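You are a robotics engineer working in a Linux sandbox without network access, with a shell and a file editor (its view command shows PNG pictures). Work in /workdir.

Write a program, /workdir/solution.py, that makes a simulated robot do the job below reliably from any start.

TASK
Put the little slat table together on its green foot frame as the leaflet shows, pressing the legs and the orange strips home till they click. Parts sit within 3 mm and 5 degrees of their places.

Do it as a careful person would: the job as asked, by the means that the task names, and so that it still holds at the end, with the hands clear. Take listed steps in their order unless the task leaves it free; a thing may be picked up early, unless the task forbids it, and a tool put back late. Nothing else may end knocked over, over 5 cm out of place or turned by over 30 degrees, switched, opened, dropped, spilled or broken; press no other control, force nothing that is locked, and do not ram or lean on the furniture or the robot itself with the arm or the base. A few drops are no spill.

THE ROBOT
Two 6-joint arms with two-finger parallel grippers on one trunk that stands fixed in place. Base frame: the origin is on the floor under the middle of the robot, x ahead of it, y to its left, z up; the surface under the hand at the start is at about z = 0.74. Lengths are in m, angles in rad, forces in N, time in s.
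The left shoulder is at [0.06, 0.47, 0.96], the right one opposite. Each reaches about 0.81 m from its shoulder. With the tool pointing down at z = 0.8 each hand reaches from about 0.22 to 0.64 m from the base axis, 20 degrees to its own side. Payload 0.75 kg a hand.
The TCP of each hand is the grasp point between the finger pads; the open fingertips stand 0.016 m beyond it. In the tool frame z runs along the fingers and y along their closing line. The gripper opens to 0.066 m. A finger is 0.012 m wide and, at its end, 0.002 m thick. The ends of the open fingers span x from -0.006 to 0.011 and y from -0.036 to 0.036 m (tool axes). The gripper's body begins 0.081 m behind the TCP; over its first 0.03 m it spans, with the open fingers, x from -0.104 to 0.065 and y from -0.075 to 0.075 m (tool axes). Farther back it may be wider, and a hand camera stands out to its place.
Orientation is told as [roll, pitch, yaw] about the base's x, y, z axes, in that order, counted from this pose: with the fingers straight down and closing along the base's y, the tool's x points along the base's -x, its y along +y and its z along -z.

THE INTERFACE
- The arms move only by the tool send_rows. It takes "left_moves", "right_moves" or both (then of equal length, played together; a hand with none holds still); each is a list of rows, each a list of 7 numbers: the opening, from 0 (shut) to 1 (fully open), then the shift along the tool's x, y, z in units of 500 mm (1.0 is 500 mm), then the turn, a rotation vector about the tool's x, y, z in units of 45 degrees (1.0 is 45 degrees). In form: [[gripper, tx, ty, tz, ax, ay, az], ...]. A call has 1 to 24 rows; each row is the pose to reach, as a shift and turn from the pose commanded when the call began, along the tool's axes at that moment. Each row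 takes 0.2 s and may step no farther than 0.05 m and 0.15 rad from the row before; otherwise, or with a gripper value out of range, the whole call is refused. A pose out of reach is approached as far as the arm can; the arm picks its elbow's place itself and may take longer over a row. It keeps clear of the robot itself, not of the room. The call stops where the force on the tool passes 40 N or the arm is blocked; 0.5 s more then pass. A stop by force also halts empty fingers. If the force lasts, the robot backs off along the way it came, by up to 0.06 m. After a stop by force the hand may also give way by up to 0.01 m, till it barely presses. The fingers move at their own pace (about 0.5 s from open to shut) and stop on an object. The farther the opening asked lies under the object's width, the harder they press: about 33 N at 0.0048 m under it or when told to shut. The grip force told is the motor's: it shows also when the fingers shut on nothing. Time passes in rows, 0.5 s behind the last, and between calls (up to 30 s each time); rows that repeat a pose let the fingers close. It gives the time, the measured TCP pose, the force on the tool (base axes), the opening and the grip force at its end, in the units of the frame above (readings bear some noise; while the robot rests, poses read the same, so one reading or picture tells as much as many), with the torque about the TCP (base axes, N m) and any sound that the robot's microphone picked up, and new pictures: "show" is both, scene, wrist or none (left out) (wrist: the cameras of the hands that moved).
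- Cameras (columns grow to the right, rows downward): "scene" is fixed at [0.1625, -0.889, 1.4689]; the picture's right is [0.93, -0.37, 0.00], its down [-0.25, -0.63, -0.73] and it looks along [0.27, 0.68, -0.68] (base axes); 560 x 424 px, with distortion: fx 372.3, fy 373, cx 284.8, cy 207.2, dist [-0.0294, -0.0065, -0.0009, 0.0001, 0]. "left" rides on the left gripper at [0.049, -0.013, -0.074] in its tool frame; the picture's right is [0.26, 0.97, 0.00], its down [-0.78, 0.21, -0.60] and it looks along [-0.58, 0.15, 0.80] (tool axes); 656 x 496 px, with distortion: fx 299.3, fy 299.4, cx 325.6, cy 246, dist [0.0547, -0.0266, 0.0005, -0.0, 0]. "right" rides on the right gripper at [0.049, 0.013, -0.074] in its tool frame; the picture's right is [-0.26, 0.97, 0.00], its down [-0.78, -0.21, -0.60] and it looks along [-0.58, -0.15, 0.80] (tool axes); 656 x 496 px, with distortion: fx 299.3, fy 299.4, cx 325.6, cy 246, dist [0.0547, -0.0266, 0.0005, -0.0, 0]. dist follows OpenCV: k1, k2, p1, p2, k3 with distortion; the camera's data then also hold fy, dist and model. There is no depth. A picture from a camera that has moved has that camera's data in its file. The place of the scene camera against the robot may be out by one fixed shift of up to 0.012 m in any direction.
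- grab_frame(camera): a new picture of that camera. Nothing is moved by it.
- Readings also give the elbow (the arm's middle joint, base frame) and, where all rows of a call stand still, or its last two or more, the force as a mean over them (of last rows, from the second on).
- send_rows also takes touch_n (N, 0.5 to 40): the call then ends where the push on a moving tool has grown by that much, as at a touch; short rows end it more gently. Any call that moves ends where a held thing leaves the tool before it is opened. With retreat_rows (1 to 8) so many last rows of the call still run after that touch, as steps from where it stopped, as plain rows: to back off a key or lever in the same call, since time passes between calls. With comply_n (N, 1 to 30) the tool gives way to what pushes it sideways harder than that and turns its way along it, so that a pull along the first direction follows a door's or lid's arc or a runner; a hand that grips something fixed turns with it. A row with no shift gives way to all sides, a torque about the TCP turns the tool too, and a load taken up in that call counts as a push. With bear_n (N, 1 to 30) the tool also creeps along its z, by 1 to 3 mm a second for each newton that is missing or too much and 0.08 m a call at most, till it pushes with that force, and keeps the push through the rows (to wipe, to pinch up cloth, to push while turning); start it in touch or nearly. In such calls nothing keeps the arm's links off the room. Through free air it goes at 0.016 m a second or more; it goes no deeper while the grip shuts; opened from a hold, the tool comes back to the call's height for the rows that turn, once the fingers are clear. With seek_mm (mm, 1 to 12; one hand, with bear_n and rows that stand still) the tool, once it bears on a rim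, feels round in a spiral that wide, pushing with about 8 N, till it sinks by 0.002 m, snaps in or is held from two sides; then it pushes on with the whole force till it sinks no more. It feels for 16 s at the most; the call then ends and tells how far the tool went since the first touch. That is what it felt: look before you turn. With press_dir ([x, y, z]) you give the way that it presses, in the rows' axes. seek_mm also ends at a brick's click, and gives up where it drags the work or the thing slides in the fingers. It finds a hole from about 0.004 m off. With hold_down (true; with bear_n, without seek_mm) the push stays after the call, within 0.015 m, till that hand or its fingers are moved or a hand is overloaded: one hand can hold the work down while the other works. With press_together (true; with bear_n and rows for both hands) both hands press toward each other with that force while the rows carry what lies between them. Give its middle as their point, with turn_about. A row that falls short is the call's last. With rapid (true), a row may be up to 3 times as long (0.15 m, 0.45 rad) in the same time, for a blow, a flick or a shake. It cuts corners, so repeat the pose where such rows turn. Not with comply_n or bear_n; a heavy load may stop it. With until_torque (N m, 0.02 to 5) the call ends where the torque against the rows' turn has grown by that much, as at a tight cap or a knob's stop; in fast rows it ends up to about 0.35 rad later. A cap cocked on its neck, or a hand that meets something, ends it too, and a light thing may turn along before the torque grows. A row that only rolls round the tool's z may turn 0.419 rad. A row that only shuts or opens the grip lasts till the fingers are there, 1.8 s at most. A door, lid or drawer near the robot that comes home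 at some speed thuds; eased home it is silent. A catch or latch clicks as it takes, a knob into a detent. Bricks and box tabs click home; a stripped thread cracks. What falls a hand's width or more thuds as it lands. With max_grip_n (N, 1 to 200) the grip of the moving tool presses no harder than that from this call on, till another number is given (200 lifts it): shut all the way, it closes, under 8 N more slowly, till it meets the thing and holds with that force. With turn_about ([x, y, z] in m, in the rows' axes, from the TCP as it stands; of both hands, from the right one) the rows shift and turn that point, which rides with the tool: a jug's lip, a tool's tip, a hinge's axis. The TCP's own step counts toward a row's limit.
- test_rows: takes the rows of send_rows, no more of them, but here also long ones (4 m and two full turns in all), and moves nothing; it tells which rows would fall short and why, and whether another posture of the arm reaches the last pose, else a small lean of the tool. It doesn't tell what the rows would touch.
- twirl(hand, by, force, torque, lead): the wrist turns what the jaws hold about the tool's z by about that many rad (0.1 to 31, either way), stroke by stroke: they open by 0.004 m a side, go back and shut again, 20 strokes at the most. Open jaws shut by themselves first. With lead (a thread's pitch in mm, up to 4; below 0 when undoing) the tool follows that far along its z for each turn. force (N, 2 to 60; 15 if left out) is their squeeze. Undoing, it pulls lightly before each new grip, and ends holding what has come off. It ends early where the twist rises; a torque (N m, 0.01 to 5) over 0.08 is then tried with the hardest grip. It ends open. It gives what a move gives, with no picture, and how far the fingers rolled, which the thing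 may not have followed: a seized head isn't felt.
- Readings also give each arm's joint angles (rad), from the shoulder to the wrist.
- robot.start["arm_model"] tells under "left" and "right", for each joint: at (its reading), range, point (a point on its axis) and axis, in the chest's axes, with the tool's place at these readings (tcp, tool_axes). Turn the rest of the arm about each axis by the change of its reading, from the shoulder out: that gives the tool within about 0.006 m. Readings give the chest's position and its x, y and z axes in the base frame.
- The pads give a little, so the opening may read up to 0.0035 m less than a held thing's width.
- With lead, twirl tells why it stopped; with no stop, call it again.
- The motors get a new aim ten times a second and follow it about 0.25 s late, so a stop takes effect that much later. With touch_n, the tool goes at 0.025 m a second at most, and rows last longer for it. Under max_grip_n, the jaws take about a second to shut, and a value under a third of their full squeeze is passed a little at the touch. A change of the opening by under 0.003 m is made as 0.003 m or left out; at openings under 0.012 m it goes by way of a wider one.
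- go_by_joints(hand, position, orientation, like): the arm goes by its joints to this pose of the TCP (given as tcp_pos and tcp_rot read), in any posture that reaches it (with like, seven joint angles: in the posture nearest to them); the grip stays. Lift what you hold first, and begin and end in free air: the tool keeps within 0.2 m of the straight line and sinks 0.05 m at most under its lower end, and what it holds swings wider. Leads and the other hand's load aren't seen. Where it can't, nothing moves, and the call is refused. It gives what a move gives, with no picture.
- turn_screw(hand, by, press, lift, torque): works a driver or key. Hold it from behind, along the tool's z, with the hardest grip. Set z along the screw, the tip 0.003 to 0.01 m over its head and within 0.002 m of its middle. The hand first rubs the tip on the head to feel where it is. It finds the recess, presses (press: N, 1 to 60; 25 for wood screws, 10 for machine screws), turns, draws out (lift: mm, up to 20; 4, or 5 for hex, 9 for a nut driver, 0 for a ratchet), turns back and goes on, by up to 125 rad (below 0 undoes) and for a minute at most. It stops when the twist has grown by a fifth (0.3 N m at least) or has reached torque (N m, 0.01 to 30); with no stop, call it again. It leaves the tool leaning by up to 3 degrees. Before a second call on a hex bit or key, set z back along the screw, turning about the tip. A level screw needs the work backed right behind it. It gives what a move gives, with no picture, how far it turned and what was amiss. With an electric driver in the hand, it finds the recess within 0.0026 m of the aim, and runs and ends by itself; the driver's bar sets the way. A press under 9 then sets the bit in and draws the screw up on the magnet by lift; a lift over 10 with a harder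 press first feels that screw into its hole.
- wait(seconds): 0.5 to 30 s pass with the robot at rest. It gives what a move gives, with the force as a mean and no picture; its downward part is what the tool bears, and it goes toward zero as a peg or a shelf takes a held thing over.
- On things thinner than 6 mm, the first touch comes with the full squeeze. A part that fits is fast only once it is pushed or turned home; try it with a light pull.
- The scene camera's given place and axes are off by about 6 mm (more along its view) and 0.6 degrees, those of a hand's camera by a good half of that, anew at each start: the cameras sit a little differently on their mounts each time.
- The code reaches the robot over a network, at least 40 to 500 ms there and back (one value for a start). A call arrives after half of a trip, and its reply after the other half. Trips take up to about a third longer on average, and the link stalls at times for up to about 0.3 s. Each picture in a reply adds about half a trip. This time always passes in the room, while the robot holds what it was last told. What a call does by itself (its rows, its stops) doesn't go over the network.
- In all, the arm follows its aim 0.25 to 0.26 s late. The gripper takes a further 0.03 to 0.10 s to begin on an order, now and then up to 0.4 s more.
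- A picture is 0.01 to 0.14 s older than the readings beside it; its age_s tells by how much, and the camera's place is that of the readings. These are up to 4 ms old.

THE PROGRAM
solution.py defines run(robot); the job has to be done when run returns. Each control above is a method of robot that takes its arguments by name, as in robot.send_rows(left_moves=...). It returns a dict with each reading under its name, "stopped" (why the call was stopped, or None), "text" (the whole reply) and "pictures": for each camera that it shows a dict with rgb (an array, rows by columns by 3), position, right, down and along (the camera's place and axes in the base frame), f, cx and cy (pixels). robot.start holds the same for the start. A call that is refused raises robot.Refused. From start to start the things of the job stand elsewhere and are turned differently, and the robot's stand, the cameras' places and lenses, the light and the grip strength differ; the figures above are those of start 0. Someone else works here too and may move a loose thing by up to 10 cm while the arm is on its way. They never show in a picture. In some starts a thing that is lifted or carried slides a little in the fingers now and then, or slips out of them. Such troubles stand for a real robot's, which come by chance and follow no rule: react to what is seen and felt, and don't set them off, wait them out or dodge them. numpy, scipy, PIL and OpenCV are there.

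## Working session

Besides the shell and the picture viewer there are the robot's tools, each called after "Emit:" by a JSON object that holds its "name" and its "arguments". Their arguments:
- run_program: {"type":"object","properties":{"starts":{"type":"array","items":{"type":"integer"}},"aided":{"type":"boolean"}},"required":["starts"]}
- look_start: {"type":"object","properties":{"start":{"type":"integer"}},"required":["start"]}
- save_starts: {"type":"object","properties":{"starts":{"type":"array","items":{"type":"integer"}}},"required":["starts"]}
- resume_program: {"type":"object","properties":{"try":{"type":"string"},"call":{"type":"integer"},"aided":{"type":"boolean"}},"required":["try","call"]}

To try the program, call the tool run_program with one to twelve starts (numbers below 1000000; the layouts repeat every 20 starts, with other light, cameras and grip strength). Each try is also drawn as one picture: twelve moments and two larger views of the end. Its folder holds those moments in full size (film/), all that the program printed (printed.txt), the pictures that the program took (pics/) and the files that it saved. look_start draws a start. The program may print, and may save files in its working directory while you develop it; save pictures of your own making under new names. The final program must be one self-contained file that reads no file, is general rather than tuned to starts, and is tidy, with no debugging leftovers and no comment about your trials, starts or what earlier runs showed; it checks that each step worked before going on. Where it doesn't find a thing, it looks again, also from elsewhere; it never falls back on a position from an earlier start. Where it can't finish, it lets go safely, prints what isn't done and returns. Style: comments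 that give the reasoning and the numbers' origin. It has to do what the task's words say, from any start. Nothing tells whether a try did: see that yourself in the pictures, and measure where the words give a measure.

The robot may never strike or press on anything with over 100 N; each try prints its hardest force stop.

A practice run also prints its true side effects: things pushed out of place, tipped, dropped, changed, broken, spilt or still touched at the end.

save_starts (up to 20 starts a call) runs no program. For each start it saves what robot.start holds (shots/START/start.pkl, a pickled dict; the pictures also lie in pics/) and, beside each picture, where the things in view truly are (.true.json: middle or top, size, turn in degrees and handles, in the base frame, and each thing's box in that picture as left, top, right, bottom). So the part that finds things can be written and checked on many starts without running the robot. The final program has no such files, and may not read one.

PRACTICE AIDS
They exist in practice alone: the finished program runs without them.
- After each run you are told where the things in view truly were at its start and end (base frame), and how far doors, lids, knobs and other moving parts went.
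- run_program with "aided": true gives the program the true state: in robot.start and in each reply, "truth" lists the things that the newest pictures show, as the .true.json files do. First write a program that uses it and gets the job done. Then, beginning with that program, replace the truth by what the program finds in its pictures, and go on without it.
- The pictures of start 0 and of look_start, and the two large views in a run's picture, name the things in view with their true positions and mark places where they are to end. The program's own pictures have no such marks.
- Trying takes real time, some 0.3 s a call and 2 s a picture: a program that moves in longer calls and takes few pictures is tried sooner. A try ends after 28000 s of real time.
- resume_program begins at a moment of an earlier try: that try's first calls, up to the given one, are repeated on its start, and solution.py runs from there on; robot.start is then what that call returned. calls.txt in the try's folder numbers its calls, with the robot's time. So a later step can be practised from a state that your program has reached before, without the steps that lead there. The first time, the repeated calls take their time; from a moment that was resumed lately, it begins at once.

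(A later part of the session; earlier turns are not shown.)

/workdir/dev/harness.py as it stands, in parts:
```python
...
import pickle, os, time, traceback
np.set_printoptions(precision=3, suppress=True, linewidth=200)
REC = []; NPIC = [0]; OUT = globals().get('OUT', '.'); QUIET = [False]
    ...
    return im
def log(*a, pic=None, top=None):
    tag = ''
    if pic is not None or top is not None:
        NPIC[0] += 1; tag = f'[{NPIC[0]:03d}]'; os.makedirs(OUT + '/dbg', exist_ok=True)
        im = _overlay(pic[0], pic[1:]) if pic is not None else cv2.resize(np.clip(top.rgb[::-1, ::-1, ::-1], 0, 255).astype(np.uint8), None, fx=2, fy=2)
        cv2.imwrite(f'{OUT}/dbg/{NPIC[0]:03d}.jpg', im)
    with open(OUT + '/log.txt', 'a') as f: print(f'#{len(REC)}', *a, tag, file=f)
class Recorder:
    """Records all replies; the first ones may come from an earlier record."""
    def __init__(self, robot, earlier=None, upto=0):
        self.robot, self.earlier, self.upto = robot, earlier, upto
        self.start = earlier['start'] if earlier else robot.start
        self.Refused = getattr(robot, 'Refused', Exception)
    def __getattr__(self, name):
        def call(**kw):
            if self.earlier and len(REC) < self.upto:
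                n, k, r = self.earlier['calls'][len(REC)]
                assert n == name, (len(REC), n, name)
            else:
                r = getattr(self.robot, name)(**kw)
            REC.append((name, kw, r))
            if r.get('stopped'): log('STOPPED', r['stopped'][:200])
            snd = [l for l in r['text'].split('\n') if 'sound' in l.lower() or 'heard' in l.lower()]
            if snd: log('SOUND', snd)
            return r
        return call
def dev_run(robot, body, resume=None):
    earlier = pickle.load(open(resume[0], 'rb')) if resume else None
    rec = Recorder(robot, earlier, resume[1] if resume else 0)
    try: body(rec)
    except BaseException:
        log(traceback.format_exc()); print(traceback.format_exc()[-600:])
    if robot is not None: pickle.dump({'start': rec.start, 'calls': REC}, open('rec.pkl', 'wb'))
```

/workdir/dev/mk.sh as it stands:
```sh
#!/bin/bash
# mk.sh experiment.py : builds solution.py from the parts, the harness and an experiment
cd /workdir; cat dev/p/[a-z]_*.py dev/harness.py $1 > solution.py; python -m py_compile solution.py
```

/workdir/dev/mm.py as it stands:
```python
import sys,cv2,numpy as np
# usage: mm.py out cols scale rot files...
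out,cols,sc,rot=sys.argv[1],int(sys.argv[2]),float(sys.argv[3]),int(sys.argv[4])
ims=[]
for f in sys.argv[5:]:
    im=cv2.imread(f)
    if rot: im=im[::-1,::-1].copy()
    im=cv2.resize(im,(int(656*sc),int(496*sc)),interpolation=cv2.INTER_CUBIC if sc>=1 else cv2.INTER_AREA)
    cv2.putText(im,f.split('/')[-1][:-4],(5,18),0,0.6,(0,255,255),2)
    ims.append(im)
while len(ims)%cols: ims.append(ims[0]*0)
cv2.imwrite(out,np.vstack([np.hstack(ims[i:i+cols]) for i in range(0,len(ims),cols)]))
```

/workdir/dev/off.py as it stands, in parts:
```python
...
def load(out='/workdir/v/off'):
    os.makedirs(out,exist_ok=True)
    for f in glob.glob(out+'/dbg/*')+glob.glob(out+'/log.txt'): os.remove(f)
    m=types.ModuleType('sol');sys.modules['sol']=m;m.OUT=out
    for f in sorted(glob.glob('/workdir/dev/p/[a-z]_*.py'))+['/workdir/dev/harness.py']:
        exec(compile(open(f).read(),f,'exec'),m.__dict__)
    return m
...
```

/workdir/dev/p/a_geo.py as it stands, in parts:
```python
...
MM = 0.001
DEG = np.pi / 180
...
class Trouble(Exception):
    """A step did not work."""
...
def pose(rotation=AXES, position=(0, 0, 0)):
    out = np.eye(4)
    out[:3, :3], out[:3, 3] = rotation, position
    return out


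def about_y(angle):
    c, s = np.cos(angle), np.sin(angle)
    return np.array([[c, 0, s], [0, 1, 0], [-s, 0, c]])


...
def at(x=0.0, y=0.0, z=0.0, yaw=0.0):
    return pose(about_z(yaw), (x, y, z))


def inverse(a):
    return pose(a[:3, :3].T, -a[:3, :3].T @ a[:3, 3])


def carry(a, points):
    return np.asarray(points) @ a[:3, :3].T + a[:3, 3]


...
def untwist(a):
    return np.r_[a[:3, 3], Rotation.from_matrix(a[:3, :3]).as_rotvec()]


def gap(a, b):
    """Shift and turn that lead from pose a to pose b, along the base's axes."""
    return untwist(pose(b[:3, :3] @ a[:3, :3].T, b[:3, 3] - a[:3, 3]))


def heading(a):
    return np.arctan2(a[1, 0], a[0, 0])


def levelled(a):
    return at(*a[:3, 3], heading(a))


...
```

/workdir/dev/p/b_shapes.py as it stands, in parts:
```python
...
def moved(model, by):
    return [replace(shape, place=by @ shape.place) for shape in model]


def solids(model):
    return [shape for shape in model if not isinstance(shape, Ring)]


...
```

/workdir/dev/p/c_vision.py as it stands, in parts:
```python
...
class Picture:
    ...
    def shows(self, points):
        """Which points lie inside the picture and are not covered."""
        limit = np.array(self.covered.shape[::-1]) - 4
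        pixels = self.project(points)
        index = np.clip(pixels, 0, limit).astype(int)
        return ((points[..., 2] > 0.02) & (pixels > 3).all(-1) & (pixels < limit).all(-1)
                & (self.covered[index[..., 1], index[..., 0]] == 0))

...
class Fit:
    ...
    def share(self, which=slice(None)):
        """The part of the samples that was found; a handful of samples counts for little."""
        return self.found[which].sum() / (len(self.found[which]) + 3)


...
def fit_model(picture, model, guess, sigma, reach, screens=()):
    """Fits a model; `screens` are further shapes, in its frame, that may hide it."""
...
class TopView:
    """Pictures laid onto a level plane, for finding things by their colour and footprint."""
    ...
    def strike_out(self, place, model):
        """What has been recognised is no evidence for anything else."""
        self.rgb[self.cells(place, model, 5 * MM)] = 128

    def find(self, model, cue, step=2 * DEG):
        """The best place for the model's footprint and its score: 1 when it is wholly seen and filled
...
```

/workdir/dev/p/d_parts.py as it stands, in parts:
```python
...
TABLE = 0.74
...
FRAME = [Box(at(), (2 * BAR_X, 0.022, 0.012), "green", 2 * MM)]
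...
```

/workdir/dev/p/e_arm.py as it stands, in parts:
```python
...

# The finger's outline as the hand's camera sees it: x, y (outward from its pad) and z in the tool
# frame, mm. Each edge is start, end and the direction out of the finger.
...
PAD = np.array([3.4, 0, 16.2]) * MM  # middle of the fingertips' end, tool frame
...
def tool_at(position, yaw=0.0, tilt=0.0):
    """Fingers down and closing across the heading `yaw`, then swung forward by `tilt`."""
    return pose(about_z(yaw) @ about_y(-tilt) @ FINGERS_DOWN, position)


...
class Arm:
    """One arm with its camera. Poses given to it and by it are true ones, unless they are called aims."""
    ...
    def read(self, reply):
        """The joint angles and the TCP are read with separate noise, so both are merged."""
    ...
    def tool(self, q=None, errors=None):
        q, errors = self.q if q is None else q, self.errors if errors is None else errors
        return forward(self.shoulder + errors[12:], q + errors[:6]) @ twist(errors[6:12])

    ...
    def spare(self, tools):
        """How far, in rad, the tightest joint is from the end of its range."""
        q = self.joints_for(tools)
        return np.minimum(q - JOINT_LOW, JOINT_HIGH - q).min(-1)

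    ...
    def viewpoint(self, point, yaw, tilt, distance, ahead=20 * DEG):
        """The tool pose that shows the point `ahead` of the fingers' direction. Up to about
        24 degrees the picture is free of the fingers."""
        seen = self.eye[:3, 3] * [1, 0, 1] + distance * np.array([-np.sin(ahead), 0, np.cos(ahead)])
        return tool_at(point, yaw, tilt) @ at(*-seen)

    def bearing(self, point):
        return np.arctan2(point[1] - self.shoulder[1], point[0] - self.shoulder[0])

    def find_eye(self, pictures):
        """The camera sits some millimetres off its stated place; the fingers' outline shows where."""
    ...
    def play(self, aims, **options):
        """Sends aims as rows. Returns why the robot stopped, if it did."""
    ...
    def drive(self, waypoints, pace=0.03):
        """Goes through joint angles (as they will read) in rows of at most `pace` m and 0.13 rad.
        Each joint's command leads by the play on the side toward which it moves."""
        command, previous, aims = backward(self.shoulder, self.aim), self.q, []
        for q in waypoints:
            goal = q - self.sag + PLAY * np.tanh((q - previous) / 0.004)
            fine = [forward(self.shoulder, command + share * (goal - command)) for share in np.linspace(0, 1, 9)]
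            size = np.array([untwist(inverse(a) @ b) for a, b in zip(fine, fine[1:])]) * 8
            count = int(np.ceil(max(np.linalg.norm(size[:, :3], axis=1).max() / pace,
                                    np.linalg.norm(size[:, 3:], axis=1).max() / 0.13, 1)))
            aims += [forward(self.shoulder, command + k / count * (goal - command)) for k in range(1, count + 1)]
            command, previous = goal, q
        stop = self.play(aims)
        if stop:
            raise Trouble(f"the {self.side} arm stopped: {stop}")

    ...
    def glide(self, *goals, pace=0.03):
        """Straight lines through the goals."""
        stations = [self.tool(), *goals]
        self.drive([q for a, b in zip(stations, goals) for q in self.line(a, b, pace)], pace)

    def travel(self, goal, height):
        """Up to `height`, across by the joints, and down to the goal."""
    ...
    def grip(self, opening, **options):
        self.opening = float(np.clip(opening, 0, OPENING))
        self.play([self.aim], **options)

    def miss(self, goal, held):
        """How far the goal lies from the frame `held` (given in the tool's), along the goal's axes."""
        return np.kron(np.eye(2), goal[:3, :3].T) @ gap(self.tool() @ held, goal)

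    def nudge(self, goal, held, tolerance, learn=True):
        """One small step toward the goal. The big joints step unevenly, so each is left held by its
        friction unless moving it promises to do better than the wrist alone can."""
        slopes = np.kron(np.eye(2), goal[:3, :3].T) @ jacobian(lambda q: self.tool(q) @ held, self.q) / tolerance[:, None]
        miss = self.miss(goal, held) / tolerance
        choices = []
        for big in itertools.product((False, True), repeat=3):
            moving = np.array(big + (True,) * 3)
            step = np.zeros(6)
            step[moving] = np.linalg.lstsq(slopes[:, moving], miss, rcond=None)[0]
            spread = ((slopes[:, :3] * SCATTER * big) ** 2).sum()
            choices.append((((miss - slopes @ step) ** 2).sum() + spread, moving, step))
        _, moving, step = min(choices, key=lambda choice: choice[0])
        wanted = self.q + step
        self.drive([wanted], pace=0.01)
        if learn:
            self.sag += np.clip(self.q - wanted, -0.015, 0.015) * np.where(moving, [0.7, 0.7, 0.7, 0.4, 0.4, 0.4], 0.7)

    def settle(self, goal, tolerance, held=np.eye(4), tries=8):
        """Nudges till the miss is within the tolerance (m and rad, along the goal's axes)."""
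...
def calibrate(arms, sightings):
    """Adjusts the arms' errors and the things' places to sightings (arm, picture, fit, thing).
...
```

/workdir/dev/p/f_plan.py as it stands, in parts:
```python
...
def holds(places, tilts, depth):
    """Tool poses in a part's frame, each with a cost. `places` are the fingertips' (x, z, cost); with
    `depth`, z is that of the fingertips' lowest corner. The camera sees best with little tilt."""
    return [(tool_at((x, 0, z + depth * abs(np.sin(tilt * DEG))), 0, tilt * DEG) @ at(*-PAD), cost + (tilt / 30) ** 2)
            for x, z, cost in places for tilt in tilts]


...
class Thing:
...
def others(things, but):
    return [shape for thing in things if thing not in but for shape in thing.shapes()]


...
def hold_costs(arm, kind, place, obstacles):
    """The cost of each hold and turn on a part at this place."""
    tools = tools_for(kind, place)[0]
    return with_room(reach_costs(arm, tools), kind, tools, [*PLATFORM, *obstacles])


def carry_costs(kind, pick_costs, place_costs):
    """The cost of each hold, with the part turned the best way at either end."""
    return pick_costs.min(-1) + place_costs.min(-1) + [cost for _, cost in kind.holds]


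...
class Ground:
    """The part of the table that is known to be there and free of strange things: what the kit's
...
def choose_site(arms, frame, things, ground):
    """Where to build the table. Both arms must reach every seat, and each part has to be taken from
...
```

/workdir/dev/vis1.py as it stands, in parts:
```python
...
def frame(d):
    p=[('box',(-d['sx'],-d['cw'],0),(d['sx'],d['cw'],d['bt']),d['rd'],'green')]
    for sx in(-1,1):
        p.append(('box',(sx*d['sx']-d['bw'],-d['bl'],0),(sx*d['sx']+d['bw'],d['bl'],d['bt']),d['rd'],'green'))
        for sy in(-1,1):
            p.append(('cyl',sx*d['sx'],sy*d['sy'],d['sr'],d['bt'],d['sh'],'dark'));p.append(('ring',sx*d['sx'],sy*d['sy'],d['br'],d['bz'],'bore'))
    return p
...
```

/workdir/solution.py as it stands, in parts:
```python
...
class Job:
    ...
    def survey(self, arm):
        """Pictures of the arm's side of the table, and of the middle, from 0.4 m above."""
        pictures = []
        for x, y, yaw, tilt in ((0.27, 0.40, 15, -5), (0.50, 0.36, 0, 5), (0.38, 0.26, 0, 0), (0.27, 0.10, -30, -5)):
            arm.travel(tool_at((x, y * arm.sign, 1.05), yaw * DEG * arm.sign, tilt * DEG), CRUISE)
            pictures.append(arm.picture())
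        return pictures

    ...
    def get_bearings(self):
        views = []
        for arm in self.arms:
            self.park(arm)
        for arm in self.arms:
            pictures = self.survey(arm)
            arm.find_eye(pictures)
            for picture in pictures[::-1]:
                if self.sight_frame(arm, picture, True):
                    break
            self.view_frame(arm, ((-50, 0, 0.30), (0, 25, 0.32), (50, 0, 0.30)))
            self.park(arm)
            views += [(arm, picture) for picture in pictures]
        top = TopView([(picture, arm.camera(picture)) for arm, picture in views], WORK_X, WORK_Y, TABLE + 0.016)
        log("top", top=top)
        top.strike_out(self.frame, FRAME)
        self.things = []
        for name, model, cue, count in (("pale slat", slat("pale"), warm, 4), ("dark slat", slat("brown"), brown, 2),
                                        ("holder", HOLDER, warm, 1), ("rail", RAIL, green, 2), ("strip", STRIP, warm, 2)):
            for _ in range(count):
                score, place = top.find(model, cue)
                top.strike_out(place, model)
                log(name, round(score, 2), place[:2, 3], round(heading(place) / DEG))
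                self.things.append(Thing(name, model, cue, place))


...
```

View /workdir/v/t.png

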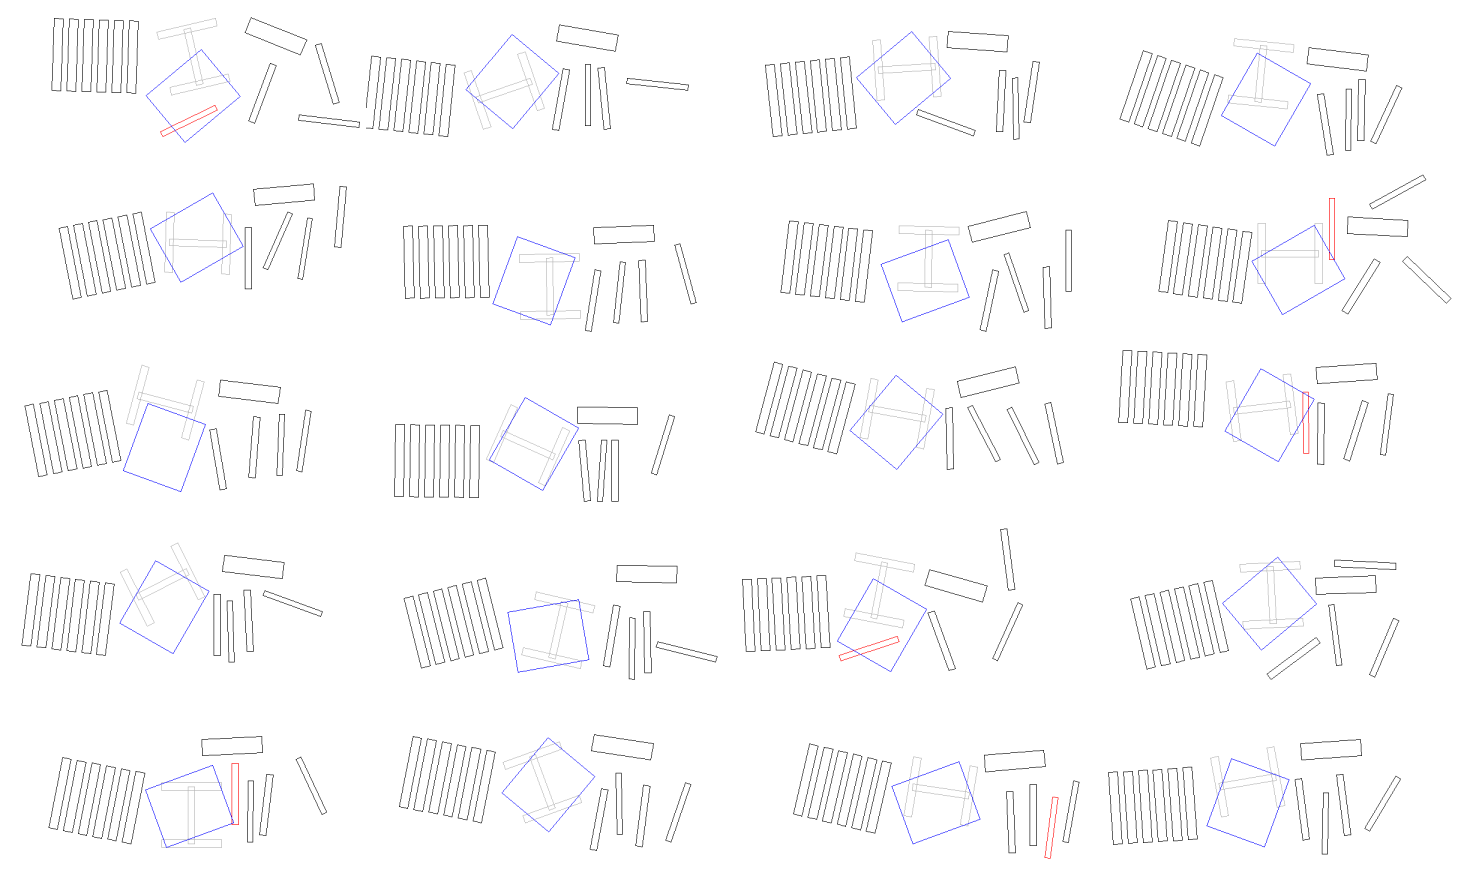

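```bash
cd /workdir; cat > dev/p/g_job.py <<'E'
# ---------------------------------------------------------------- the job

WORK_X, WORK_Y = (0.13, 0.78), (-0.72, 0.68)  # what the arms can reach of the table
CRUISE = 0.94                                  # a carried part clears the finished table by 2 cm or more
LOOSE = np.array([0.01] * 3 + [0.03] * 3)      # how far off a thing may be before its first fit
LYING = np.array([4 * MM, 4 * MM, 1.2 * MM, 0.006, 0.006, 0.03])  # and when it is known to lie level


class Job:
    def __init__(self, robot):
        self.robot = robot
        self.right, self.left = Arm(robot, "right"), Arm(robot, "left")
        self.arms = (self.right, self.left)
        self.frame = Thing(FOOT)
        self.things = []  # what still lies about
        self.built = []   # (kind, seat) of what has been put on the frame
        self.sightings = []

    # -- getting to know the arms and the table

    def park(self, arm):
        arm.travel(tool_at((0.30, 0.45 * arm.sign, 1.02)), CRUISE)

    def survey(self, arm):
        """Pictures of the arm's side of the table, and of the middle, from 0.4 m above."""
        pictures = []
        for x, y, yaw, tilt in ((0.28, 0.46, -15, -10), (0.50, 0.40, 0, 5), (0.40, 0.24, 0, 0), (0.28, 0.18, -15, -10)):
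            arm.travel(tool_at((x, y * arm.sign, 1.05), yaw * DEG * arm.sign, tilt * DEG), CRUISE)
            pictures.append(arm.picture())
        return pictures

    def sight(self, picture, thing, guess, reach):
        """Fits the thing, free in all six directions. Returns the sighting if it is a clear one."""
        model, guess = thing.kind.model, inverse(picture.arm.camera(picture)) @ guess
        if picture.shows(carry(guess, rim(model))).mean() < 0.5:
            return []
        fit = fit_model(picture, model, guess, LOOSE * reach / 12, reach)
        return [(picture.arm, picture, fit, thing)] if fit.share() > 0.45 and fit.found.sum() > 40 else []

    def sight_frame(self, picture):
        """Looks for the frame in the whole picture, and improves the calibration with it."""
        top = TopView([(picture, picture.arm.camera(picture))], WORK_X, (-0.4, 0.4), TABLE + 0.012)
        guess = at(z=TABLE) @ top.find(FRAME, green, 4 * DEG)[1]
        if self.frame.place is not None and guess[:3, 0] @ self.frame.place[:3, 0] < 0:
            guess = guess @ at(yaw=np.pi)
        sighting = self.sight(picture, self.frame, guess, 20)
        if sighting:
            self.frame.place = guess if self.frame.place is None else self.frame.place
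            self.sightings += sighting
            calibrate(self.arms, self.sightings)
        return bool(sighting)

    def view_frame(self, arm):
        """Pictures of the frame with the wrist in three different postures."""
        pictures, middle = [], self.frame.place[:3, 3]
        for yaw, tilt in ((-50, 0), (0, 25), (50, 0)):
            goals = [arm.viewpoint(middle, arm.bearing(middle) + yaw * DEG, (tilt + lean) * DEG, 0.31, 16 * DEG) for lean in (0, 10, 20, 30)]
            goals = [goal for goal in goals if arm.spare(goal) > 0.05]
            if goals:
                arm.travel(goals[0], 0.93)
                pictures.append(arm.picture())
                self.sight_frame(pictures[-1])
        return pictures

    def get_bearings(self):
        pictures = []
        for arm in self.arms:
            self.park(arm)
        for arm in self.arms:
            pictures += self.survey(arm)
            arm.find_eye(pictures[-4:])
            any(self.sight_frame(picture) for picture in pictures[:-5:-1])
            pictures += self.view_frame(arm)
            self.park(arm)
        top = TopView([(picture, picture.arm.camera(picture)) for picture in pictures], WORK_X, WORK_Y, TABLE + 0.016)
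        log("top", top=top)
        top.strike_out(self.frame.place, FRAME)
        for kind, count in ((RAILS, 2), (STRIPS, 2), (LEG_HOLDER, 1), (PALE_SLATS, 4), (DARK_SLATS, 2)):
            for _ in range(count + 3):
                score, place = top.find(kind.model, kind.cue)
                top.strike_out(place, kind.model)
                thing = Thing(kind, at(z=kind.level) @ place)
                sightings = [found for picture in pictures for found in self.sight(picture, thing, thing.place, 12)]
                log("found", kind.name, round(score, 2), place[:2, 3], round(heading(place) / DEG), len(sightings))
                if sightings:
                    self.things.append(thing)
                    self.sightings += sightings
                if len(self.of_kind(kind)) == count:
                    break
        off = calibrate(self.arms, self.sightings)
        log("off", np.percentile(off, [50, 90, 100]), [arm.errors * 1000 for arm in self.arms])
        holder, = self.of_kind(LEG_HOLDER)
        self.things += [Thing(LEGS, holder.place @ at(x, 0, LEGS.level - TABLE)) for x in (-0.075, -0.025, 0.025, 0.075)]
        self.ground = Ground([self.frame, *self.things])
        self.sightings = []

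    def of_kind(self, kind):
        return [thing for thing in self.things if thing.kind is kind]

    def assembly(self):
        """What stands on the foot frame, with it, in its frame."""
        return FRAME + [shape for kind, seat in self.built for shape in moved(kind.model, seat)]

    def obstacles(self, but=()):
        """For the hand, the growing table is a solid block as soon as it has overhanging parts."""
        if self.frame in but:
            return others(self.things, but)
        table = FINISHED if any(kind is not LEGS for kind, _ in self.built) else self.assembly()
        return others(self.things, but) + moved(table, self.frame.place)

    # -- taking a part

    def look_at(self, picture, thing, reach, sigma=LYING):
        """Brings the thing's place up to date, if the picture shows it about where it should be."""
        camera = picture.arm.camera(picture)
        near = [other for other in self.things if other is not thing and np.linalg.norm(gap(other.place, thing.place)[:2]) < 0.12]
        fit = fit_model(picture, thing.kind.model, inverse(camera) @ thing.place, sigma, reach, moved(others(near, []), inverse(thing.place)))
        log("look", thing.kind.name, len(fit.found), round(fit.share(), 2), untwist(inverse(thing.place) @ camera @ fit.pose) * 1000, pic=(picture, fit))
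        if fit.share() > 0.4:
            thing.place = camera @ fit.pose
        return fit.share() > 0.4

    def take(self, arm, thing, hold, turn):
        """Picks the thing up. Returns its pose in the tool's frame, with its x away from the camera."""
        kind = thing.kind

        def goal(above):
            return at(z=above) @ thing.place @ at(yaw=turn) @ hold

        top = max(shape.place[2, 3] + (shape.size[2] if isinstance(shape, Box) else shape.height) for shape in solids(kind.model)[:1])
        clear = top - carry(hold, PAD)[2] + 0.012  # with the fingertips this much higher, they pass over it
        arm.opening = kind.width + 2 * MARGIN
        arm.travel(goal(max(clear + 0.01, 0.05)), CRUISE)
        if not self.look_at(arm.picture(), thing, 24):
            raise Trouble(f"the {kind.name} is not where it was")
        arm.glide(goal(clear))
        arm.settle(goal(clear), ROUGHLY)
        arm.glide(goal(3 * MM), pace=0.012)
        arm.settle(goal(0), CLOSELY)
        picture = arm.picture()
        if not self.look_at(picture, thing, 8, LYING * [0.5, 0.5, 1, 1, 1, 0.5]):
            raise Trouble(f"the {kind.name} is not where it was")
        arm.settle(goal(0), CLOSELY * 1.5)
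        arm.grip(0)
        log("gripped", arm.width, arm.miss(goal(0), np.eye(4)) * 1000)
        if abs(arm.width - kind.width + 1 * MM) > 3 * MM:
            raise Trouble(f"the fingers did not close on the {kind.name}")
        return self.squared(inverse(arm.tool()) @ thing.place @ at(yaw=turn))

    @staticmethod
    def squared(held):
        """The pads centre a part and turn it square to them; it keeps its place and pitch along them."""
        pitch = np.arctan2(held[0, 2], held[2, 2])
        return pose(about_y(pitch), held[:3, 3] * [1, 0, 1])

    def lift(self, arm, kind, held):
        """Straight up, except that a part under the platform's edge is first drawn out."""
        start = arm.tool()
        overlap = max(0, PLATFORM_EDGE + 0.015 - rim(moved(kind.model, start @ held))[:, 0].min()) if kind is not LEGS else 0
        arm.glide(at(z=0.03) @ start, pace=0.012)
        if overlap:
            arm.glide(at(overlap, 0, 0.04) @ start)

    def look_in_hand(self, picture, kind, held, reach):
        pivot = at(*carry(inverse(held), PAD - [0, 0, 3 * MM]))
        sigma = [2 * MM, 0.4 * MM, 1.2 * MM, 0.01, 0.03, 0.01]
        fit = fit_model(picture, moved(kind.model, inverse(pivot)), inverse(picture.arm.eye) @ held @ pivot, sigma, reach)
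        return fit, picture.arm.eye @ fit.pose @ inverse(pivot)

    def lay_down(self, arm, thing, held, place):
        kind = thing.kind
        arm.travel(at(z=0.03) @ place @ inverse(held), CRUISE)
        arm.glide(at(z=0.01) @ place @ inverse(held))
        arm.settle(at(z=0.006) @ place, ROUGHLY, held)
        arm.glide(at(z=-1 * MM) @ place @ inverse(held), pace=0.005)
        log("laid", arm.miss(place, held) * 1000)
        thing.place = levelled(arm.tool() @ held)
        thing.place[2, 3] = TABLE
        arm.grip(kind.width + 2 * MARGIN)
        arm.glide(at(z=0.05) @ arm.tool())

    def choose_hold(self, arm, thing, place, costs_there=None):
        kind, around = thing.kind, self.obstacles([thing])
        picking = hold_costs(arm, kind, thing.place, around)
        placing = hold_costs(arm, kind, place, around) if costs_there is None else costs_there
        costs = carry_costs(kind, picking, placing)
        best = costs.argmin()
        return costs[best], kind.holds[best][0], kind.turns[picking[best].argmin()], kind.turns[placing[best].argmin()]

    def shift(self, thing, place, arms):
        arm, (cost, hold, turn, turn_there) = min(((arm, self.choose_hold(arm, thing, place)) for arm in arms), key=lambda choice: choice[1][0])
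        log("shift", thing.kind.name, arm.side, cost, place[:2, 3], heading(place) / DEG)
        held = self.take(arm, thing, hold, turn)
        self.lift(arm, thing.kind, held)
        self.lay_down(arm, thing, held, place @ at(yaw=turn_there))
        return arm


E
python - <<'E'
p='/workdir/dev/p/e_arm.py';s=open(p).read()
s=s.replace('''# The finger's outline''','''# How well a pose is to be met (m and rad, along the goal's axes).
ROUGHLY = np.array([3 * MM, 2 * MM, 3 * MM, 0.02, 0.02, 0.015])
CLOSELY = np.array([2 * MM, 1 * MM, 0.7 * MM, 0.008, 0.006, 0.008])

# The finger's outline''')
s=s.replace('''        self.drive([wanted], pace=0.01)
''','''        self.drive([wanted], pace=0.01)
        log("  nudge", moving[:3] * 1, "step", step * 1000, "err", (self.q - wanted) * 1000, "miss", self.miss(goal, held) * 1000, fine=1)
''')
s=s.replace("    def miss(self, goal, held):","    def miss(self, goal, held=np.eye(4)):")
s=s.replace('''        stop = self.play(aims)
        if stop:''','''        stop = self.play(aims)
        log("  drive", self.side, len(aims), self.q, (self.q - goal) * 1000, np.tanh((waypoints[-1] - (waypoints[-2] if len(waypoints) > 1 else q0)) / 0.004), fine=2)
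        if stop:''').replace("        command, previous, aims = backward","        q0 = self.q\n        command, previous, aims = backward")
open(p,'w').write(s)
p='/workdir/dev/harness.py';s=open(p).read()
s=s.replace("def log(*a, pic=None, top=None):\n    tag = ''","""def log(*a, pic=None, top=None, fine=0):
    if fine == 2:
        with open(OUT + '/drive.pkl', 'ab') as f: pickle.dump(a, f)
        return
    tag = ''""").replace("np.set_printoptions(precision=3,","np.set_printoptions(precision=3, formatter={'float': lambda v: '%.3f' % v if abs(v) < 1 and round(v, 1) != round(v, 3) and 0 else '%.1f' % v},")
s=s.replace("formatter={'float': lambda v: '%.3f' % v if abs(v) < 1 and round(v, 1) != round(v, 3) and 0 else '%.1f' % v}","formatter={'float': lambda v: '%.1f' % v}")
s=s[:s.index('class Recorder')]+'''class Recorder:
    """Records all replies; the first ones may come from an earlier record."""
    def __init__(self, robot, earlier=None, upto=0):
        self.robot, self.earlier, self.upto = robot, earlier, upto
        self.start = earlier['start'] if earlier else robot.start
        self.Refused = getattr(robot, 'Refused', Exception)
    def __getattr__(self, name):
        def call(**kw):
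            if self.earlier and len(REC) < self.upto:
                n, k, r = self.earlier['calls'][len(REC)]
                assert n == name, (len(REC), n, name)
            else:
                r = getattr(self.robot, name)(**kw)
            REC.append((name, kw, r))
            if r.get('stopped'): log('STOPPED', r['stopped'][:200])
            snd = [l for l in r['text'].split('\\n') if 'sound' in l.lower() or 'heard' in l.lower()]
            if snd: log('SOUND', snd)
            return r
        return call
class _P(pickle.Pickler):
    def persistent_id(self, o):
        if isinstance(o, Recorder) or o is ROBOT[0]: return '@robot'
        if isinstance(o, (type, Kind)) or callable(o):
            for k, v in globals().items():
                if v is o and k not in ('np', 'cv2'): return k
class _U(pickle.Unpickler):
    def persistent_load(self, k): return ROBOT[0] if k == '@robot' else globals()[k]
ROBOT = [0]
def checkpoint(job):
    os.makedirs(OUT + '/ck', exist_ok=True); log('CHECKPOINT')
    with open(f'{OUT}/ck/{len(REC)}.pkl', 'wb') as f: _P(f).dump(job)
def restore(run, call):
    """the job as it was at that call of an earlier try"""
    with open(f'/workdir/runs/{run}/ck/{call}.pkl', 'rb') as f: job = _U(f).load()
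    REC.extend([None] * call); return job
def dev_run(robot, body):
    ROBOT[0] = rec = Recorder(robot); t = time.time()
    try: body(rec)
    except BaseException:
        log(traceback.format_exc()); print(traceback.format_exc()[-400:])
    log('END', round(time.time() - t))
    pickle.dump({'start': rec.start, 'calls': REC}, open('rec.pkl', 'wb'))
'''
open(p,'w').write(s)
E
sed -i 's/place\[:2, 3\], round(heading/place[:2, 3] * 1000, round(heading/; s/cost, place\[:2, 3\], heading/cost, place[:2, 3] * 1000, heading/' dev/p/g_job.py
cat > dev/x1.py <<'E'
def body(robot):
    job=Job(robot);job.get_bearings();checkpoint(job)
    site,way=choose_site(job.arms,job.frame,job.things,job.ground)
    arm=job.shift(job.frame,site,job.arms)
    if arm is job.left: job.park(arm)
    checkpoint(job)
    arm=job.right
    for kind,arm in ((LEGS,job.right),(RAILS,job.right),(STRIPS,job.right),(PALE_SLATS,job.left),(DARK_SLATS,job.left)):
        if kind is PALE_SLATS: job.park(job.right)
        seat=dict(STEPS)[kind][0]
        thing,(cost,hold,turn,t2)=min(((t,job.choose_hold(arm,t,job.frame.place@seat)) for t in job.of_kind(kind)),key=lambda c:c[1][0])
        log('PICK',kind.name,cost)
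        held=job.take(arm,thing,hold,turn);start=arm.tool()
        job.lift(arm,kind,held);arm.glide(at(z=.05)@start)
        pic=arm.picture();fit,h2=job.look_in_hand(pic,kind,held,8);log('inhand',len(fit.found),fit.share(),untwist(inverse(held)@h2)*1000,pic=(pic,fit))
        if kind is LEGS:
            arm.glide(at(z=.03)@start);arm.settle(at(z=.024)@start,CLOSELY*[.3,.6,2,1,1,1])
        else: arm.glide(at(z=.01)@start);arm.settle(at(z=.006)@start,CLOSELY)
        arm.glide(start,pace=.005);log('back',arm.miss(start)*1000);arm.grip(kind.width+2*MARGIN);arm.glide(at(z=.08)@start)
def run(robot): dev_run(robot, body)
E
dev/mk.sh dev/x1.py
```

```text
(no output)
```

Emit:
{"name": "run_program", "arguments": {"starts": [112,101]}}

```text
start 112: the program ran to its end; ended at 269 s after 144 calls; force stops 0; side effects: none; picture: runs/012_start112/film.png
truly, at the start (base frame, m): foot frame middle [0.492, 0.028, 0.757], turned -63.0 degrees; pegged rail middle [0.358, -0.154, 0.754], turned -90.0 degrees; pegged rail middle [0.371, -0.259, 0.754], turned -87.0 degrees; dark slat middle [0.401, 0.417, 0.756], turned -7.0 degrees; pale slat middle [0.407, 0.467, 0.756], turned -7.0 degrees; pale slat middle [0.394, 0.367, 0.756], turned -7.0 degrees; pale slat middle [0.388, 0.318, 0.756], turned -7.0 degrees; pale slat middle [0.376, 0.219, 0.756], turned -7.0 degrees; dark slat middle [0.382, 0.268, 0.756], turned -7.0 degrees; table leg middle [0.559, -0.2, 0.797], turned -97.0 degrees; table leg middle [0.553, -0.25, 0.797], turned -97.0 degrees; table leg middle [0.547, -0.299, 0.797], turned -97.0 degrees; table leg middle [0.541, -0.349, 0.797], turned -97.0 degrees; keeper strip middle [0.335, -0.199, 0.746], turned -88.0 degrees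; keeper strip middle [0.428, -0.406, 0.746], turned -20.0 degrees; slat rest middle [0.391, 0.343, 0.746], turned -97.0 degrees
truly, at the end (base frame, m): foot frame middle [0.414, 0.02, 0.757], turned -31.0 degrees; pegged rail middle [0.358, -0.155, 0.754], turned -90.0 degrees; pegged rail middle [0.371, -0.259, 0.754], turned -87.0 degrees; dark slat middle [0.401, 0.417, 0.756], turned -7.0 degrees; pale slat middle [0.407, 0.467, 0.756], turned -7.0 degrees; pale slat middle [0.394, 0.367, 0.756], turned -7.0 degrees; pale slat middle [0.388, 0.318, 0.756], turned -7.0 degrees; pale slat middle [0.378, 0.217, 0.756], turned -7.0 degrees; dark slat middle [0.383, 0.267, 0.756], turned -7.0 degrees; table leg middle [0.559, -0.2, 0.797], turned -97.0 degrees; table leg middle [0.552, -0.25, 0.797], turned -97.0 degrees; table leg middle [0.546, -0.299, 0.797], turned -97.0 degrees; table leg middle [0.563, -0.308, 0.774], turned -26.0 degrees; keeper strip middle [0.335, -0.199, 0.746], turned -88.0 degrees; keeper strip middle [0.425, -0.406, 0.746], turned -20.0 degrees; slat rest middle [0.391, 0.343, 0.746], turned -97.0 degrees

start 101: the program ran to its end; ended at 23 s after 14 calls; force stops 0; side effects: none; picture: runs/012_start101/film.png
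truly, at the start (base frame, m): foot frame middle [0.398, 0.109, 0.757], turned 109.0 degrees; pegged rail middle [0.368, -0.08, 0.754], turned -100.0 degrees; pegged rail middle [0.372, -0.224, 0.754], turned -84.0 degrees; dark slat middle [0.387, 0.499, 0.756], turned -6.0 degrees; pale slat middle [0.392, 0.549, 0.756], turned -6.0 degrees; pale slat middle [0.382, 0.449, 0.756], turned -6.0 degrees; pale slat middle [0.376, 0.399, 0.756], turned -6.0 degrees; pale slat middle [0.365, 0.3, 0.756], turned -6.0 degrees; dark slat middle [0.371, 0.35, 0.756], turned -6.0 degrees; table leg middle [0.587, -0.094, 0.797], turned -100.0 degrees; table leg middle [0.578, -0.143, 0.797], turned -100.0 degrees; table leg middle [0.569, -0.192, 0.797], turned -100.0 degrees; table leg middle [0.56, -0.242, 0.797], turned -100.0 degrees; keeper strip middle [0.384, -0.169, 0.746], turned -90.0 degrees; keeper strip middle [0.419, -0.402, 0.746], turned -6.0 degrees; slat rest middle [0.379, 0.424, 0.746], turned -96.0 degrees
truly, at the end (base frame, m): foot frame middle [0.398, 0.109, 0.757], turned 109.0 degrees; pegged rail middle [0.368, -0.08, 0.754], turned -100.0 degrees; pegged rail middle [0.372, -0.224, 0.754], turned -84.0 degrees; dark slat middle [0.387, 0.499, 0.756], turned -6.0 degrees; pale slat middle [0.392, 0.549, 0.756], turned -6.0 degrees; pale slat middle [0.382, 0.449, 0.756], turned -6.0 degrees; pale slat middle [0.376, 0.399, 0.756], turned -6.0 degrees; pale slat middle [0.365, 0.3, 0.756], turned -6.0 degrees; dark slat middle [0.371, 0.35, 0.756], turned -6.0 degrees; table leg middle [0.587, -0.094, 0.797], turned -100.0 degrees; table leg middle [0.578, -0.143, 0.797], turned -100.0 degrees; table leg middle [0.569, -0.192, 0.797], turned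 -100.0 degrees; table leg middle [0.56, -0.242, 0.797], turned -100.0 degrees; keeper strip middle [0.384, -0.169, 0.746], turned -90.0 degrees; keeper strip middle [0.419, -0.402, 0.746], turned -6.0 degrees; slat rest middle [0.379, 0.424, 0.746], turned -96.0 degrees
bot);job.get_bearings();checkpoint(job)
                   ~~~~~~~~~~~~~~~~^^
  File "solution.py", line 1046, in get_bearings
    pictures += self.view_frame(arm)
                ~~~~~~~~~~~~~~~^^^^^
  File "solution.py", line 1028, in view_frame
    pictures, middle = [], self.frame.place[:3, 3]
                           ~~~~~~~~~~~~~~~~^^^^^^^
TypeError: 'NoneType' object is not subscriptable
```

```bash
cd /workdir; grep -v "found" runs/012_start112/log.txt | cut -c1-170 | head -75
```

```text
#36 top [001]
#36 off [0.9 2.2 9.1] [array([6.6, -8.0, 3.5, 23.2, -16.6, -26.4, -0.4, 0.0, 0.3, -0.7, 0.7, -0.3, 2.0, 0.8, -1.2]), array([-12.2, 7.1, -2.5, 79.0, 24.0, 50.1, -0.4, -0.5
#36 CHECKPOINT 
#36 site 1382 8.2 
#36 shift foot frame left 1.1597042759068197 [416.0 22.0] 150.0 
#39 look foot frame 153 0.58 [-2.4 1.6 -0.1 0.9 2.2 4.2] [002]
#41   nudge [0 0 1] step [0.0 0.0 -8.2 -2.7 -0.4 -0.6] err [-0.7 -0.2 2.7 1.8 7.7 0.5] miss [-2.0 0.9 -1.0 -7.5 -13.4 -2.1] 
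#43   nudge [0 0 0] step [0.0 0.0 0.0 0.3 -6.5 0.7] err [0.0 0.2 0.5 0.2 3.0 -0.7] miss [-0.3 0.2 -0.3 -2.8 -4.3 0.7] 
#44 look foot frame 167 0.61 [-0.6 0.2 -0.8 0.9 4.6 -3.5] [003]
#45 gripped 0.0216 [-0.3 0.4 0.7 -1.6 -8.8 3.6] 
#49 laid [3.1 -0.4 0.8 -3.1 -7.9 -1.8] 
#52 CHECKPOINT 
#52 PICK leg 0.2669424061956773 
#54 look leg 79 0.89 [1.0 -0.2 0.8 0.0 1.2 -0.0] [004]
#57   nudge [0 0 1] step [0.0 0.0 4.0 11.4 -10.5 -15.9] err [0.3 -0.1 -0.1 -1.2 1.9 -1.8] miss [-0.9 0.1 0.1 1.9 -1.0 2.7] 
#58 look leg 78 0.89 [-0.0 -0.0 0.5 -1.3 0.9 -0.0] [005]
#59 gripped 0.0146 [-1.0 0.4 -0.6 1.7 -1.0 3.1] 
#62 inhand 50 0.8867924528301887 [0.0 0.1 -0.2 1.3 -0.6 -0.0] [006]
#64   nudge [0 1 0] step [0.0 8.6 0.0 1.0 -8.9 -3.9] err [0.4 4.1 0.3 -1.2 -1.6 4.1] miss [-0.2 -0.0 -2.0 2.9 -7.3 -3.2] 
#65   nudge [0 1 0] step [0.0 -4.2 0.0 0.3 1.2 -3.2] err [0.1 4.2 0.4 -0.0 6.6 1.2] miss [-1.8 -0.9 -2.1 6.7 -14.6 -1.2] 
#66   nudge [0 1 0] step [0.0 -4.5 0.0 -0.2 -7.1 -1.0] err [-0.0 -1.4 -0.4 -0.9 -2.8 0.4] miss [1.0 0.6 0.9 -1.2 -0.4 0.2] 
#67   nudge [0 0 0] step [0.0 0.0 0.0 0.8 4.6 -0.2] err [0.6 -0.8 0.7 -0.9 1.0 0.5] miss [0.0 -0.3 1.1 1.2 -5.3 0.6] 
#68 back [12.3 0.1 18.0 -15.0 44.9 0.7] 
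#70 PICK rail 0.4001135645152222 
#72 look rail 278 0.91 [0.2 0.0 1.1 -1.6 -2.0 -1.8] [007]
#75   nudge [1 1 0] step [2.2 14.1 0.0 -1.5 -7.6 3.0] err [-2.2 -2.5 -0.4 1.3 2.4 -2.9] miss [1.1 0.2 1.1 -0.9 -1.1 -0.2] 
#76   nudge [1 0 1] step [2.8 0.0 5.3 -0.2 -7.6 2.7] err [-2.6 0.1 -5.2 1.8 5.7 -3.2] miss [1.1 -0.2 1.0 1.1 -0.9 -0.8] 
#77   nudge [1 0 1] step [2.5 0.0 5.0 -1.8 -5.5 3.2] err [-0.1 -0.4 -4.7 1.7 4.0 -2.9] miss [0.5 -1.1 1.2 2.4 0.1 1.5] 
#78   nudge [0 0 1] step [0.0 0.0 5.5 -1.3 -4.8 2.5] err [0.2 0.3 1.8 1.6 -0.1 -2.4] miss [-1.0 0.6 -0.4 0.3 -1.7 1.5] 
#79 look rail 228 0.88 [0.3 0.5 -0.4 -3.3 -0.6 0.9] [008]
#80 gripped 0.0211 [-1.7 1.5 -0.4 4.3 -1.7 0.7] 
#83 inhand 257 0.823076923076923 [-0.1 0.1 -0.2 -9.1 -0.7 8.1] [009]
#85   nudge [0 1 0] step [0.0 7.1 0.0 -2.6 -8.0 -1.8] err [0.0 0.6 0.3 -3.2 -7.7 2.1] miss [1.0 -0.7 -0.3 5.3 6.1 0.3] 
#86   nudge [0 0 0] step [0.0 0.0 0.0 3.3 6.6 -2.1] err [0.2 0.2 -0.1 -2.9 4.1 2.0] miss [-0.5 0.9 -0.4 -3.1 -0.7 0.4] 
#87 back [0.1 0.3 -0.1 1.1 2.2 0.0] 
#89 PICK strip 0.46914338277128265 
#91 look strip 168 0.73 [0.7 -0.8 1.4 0.7 -0.6 -0.2] [010]
#94   nudge [1 1 0] step [-2.1 9.1 0.0 5.7 -6.4 -8.4] err [2.2 -3.7 0.1 -4.1 -5.5 7.8] miss [0.8 1.4 1.3 -10.7 1.6 -2.3] 
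#95   nudge [1 1 0] step [-2.2 3.6 0.0 4.1 5.3 -7.9] err [2.4 -3.4 5.6 -3.9 -9.8 8.0] miss [0.2 -0.2 0.2 -9.4 1.2 -2.3] 
#96   nudge [1 0 0] step [-3.1 0.0 0.0 2.7 3.3 -7.6] err [3.0 1.0 -0.5 -0.7 -1.5 3.8] miss [0.3 -0.5 -0.0 -6.9 1.4 -0.2] 
#97 look strip 168 0.75 [0.1 0.4 -0.5 0.1 1.7 1.0] [011]
#98 gripped 0.0172 [0.2 -0.5 0.6 -6.8 4.7 -1.0] 
#101 inhand 146 0.5973154362416108 [0.2 -0.1 0.3 -2.6 -15.2 1.8] [012]
#103   nudge [0 1 0] step [0.0 7.9 0.0 -0.4 -12.4 4.9] err [-0.2 7.9 -0.3 0.9 2.4 -4.1] miss [-1.3 -2.0 -2.7 6.5 -2.2 3.1] 
#104   nudge [0 1 0] step [0.0 -7.8 0.0 -0.6 -1.9 3.6] err [-0.2 -5.6 0.5 4.6 -2.6 -2.4] miss [0.3 0.9 1.9 -8.8 6.4 -1.6] 
#105   nudge [0 1 0] step [0.0 5.4 0.0 -4.5 1.9 2.1] err [0.1 -3.3 3.1 0.8 -4.6 -2.0] miss [-0.5 -0.1 0.6 -7.2 3.5 1.5] 
#106 back [-1.5 -2.1 -0.2 3.2 -1.1 2.0] 
#109 PICK pale slat 0.43292455777528605 
#111 look pale slat 225 0.8 [0.6 0.2 0.1 -0.5 -4.7 2.6] [013]
#114   nudge [0 1 0] step [0.0 11.5 0.0 7.1 3.2 -6.2] err [0.3 1.6 1.0 -2.6 -8.4 6.2] miss [1.5 1.0 -0.7 -0.3 2.7 -3.9] 
#115   nudge [0 0 0] step [0.0 0.0 0.0 1.5 5.2 -5.0] err [-0.1 0.5 -1.1 2.6 1.7 -0.2] miss [0.9 0.1 -0.7 5.3 -1.3 -1.9] 
#116   nudge [0 0 0] step [0.0 0.0 0.0 -1.9 -0.5 -0.5] err [0.0 -0.1 -0.4 1.7 2.6 -1.5] miss [0.7 -0.0 -0.6 6.0 -2.7 0.2] 
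#117 look pale slat 161 0.57 [-0.1 0.4 -0.3 0.1 1.8 -2.0] [014]
#118 gripped 0.0289 [0.8 -0.0 -0.1 4.9 -3.0 2.2] 
#121 inhand 147 0.8 [-0.1 -0.3 0.1 -0.7 -0.4 -3.8] [015]
#123   nudge [0 1 0] step [0.0 13.4 0.0 1.5 -7.9 4.1] err [-0.1 1.9 0.0 -1.7 2.8 0.6] miss [-0.5 -0.2 -0.7 3.1 -5.3 0.7] 
#124 back [1.7 1.5 1.8 -5.0 7.0 1.3] 
#126 PICK dark slat 0.59949888358688 
#128 look dark slat 166 0.66 [0.2 1.0 1.0 -0.3 -0.7 -1.9] [016]
#130   nudge [0 1 0] step [0.0 6.9 0.0 4.3 9.3 -6.1] err [0.1 -3.2 -0.0 -3.3 -2.7 3.7] miss [1.2 1.0 1.2 -1.8 -0.3 -1.2] 
#132   nudge [0 1 0] step [0.0 11.4 0.0 2.6 -2.6 -0.4] err [-0.3 -0.7 0.1 0.7 0.4 -0.1] miss [1.0 0.2 0.2 2.4 -1.4 -0.7] 
#133 look dark slat 160 0.63 [0.1 0.3 -1.4 -0.2 -4.2 -0.6] [017]
#134   nudge [0 0 1] step [0.0 0.0 6.6 -6.8 -6.9 5.4] err [0.3 -0.1 -7.0 6.3 2.2 -5.0] miss [1.9 0.4 1.5 -0.4 7.2 0.2] 
#135   nudge [0 0 1] step [0.0 0.0 7.1 -6.9 -2.4 5.8] err [-0.7 -0.3 -0.2 -1.3 -3.2 -3.2] miss [-0.2 0.5 0.3 -4.2 4.3 3.5] 
#136 gripped 0.0289 [-0.5 0.8 0.2 -8.9 3.2 4.6] 
#139 inhand 148 0.5894039735099338 [0.1 0.0 0.7 -0.1 4.7 0.3] [018]
#141   nudge [0 1 0] step [0.0 12.0 0.0 3.1 -8.9 -7.2] err [-0.3 1.1 0.6 -1.5 -1.4 6.1] miss [0.1 0.2 -0.5 -0.2 -1.3 -5.2] 
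#142 back [0.4 0.4 0.1 -2.1 2.5 -4.1] 
#144 END 198 
```

```bash
cd /workdir; python dev/mm.py v/t.jpg 3 0.95 0 runs/012_start112/dbg/{004,006,007,009,012,014,015,018,003}.jpg
```

```text
(no output)
```

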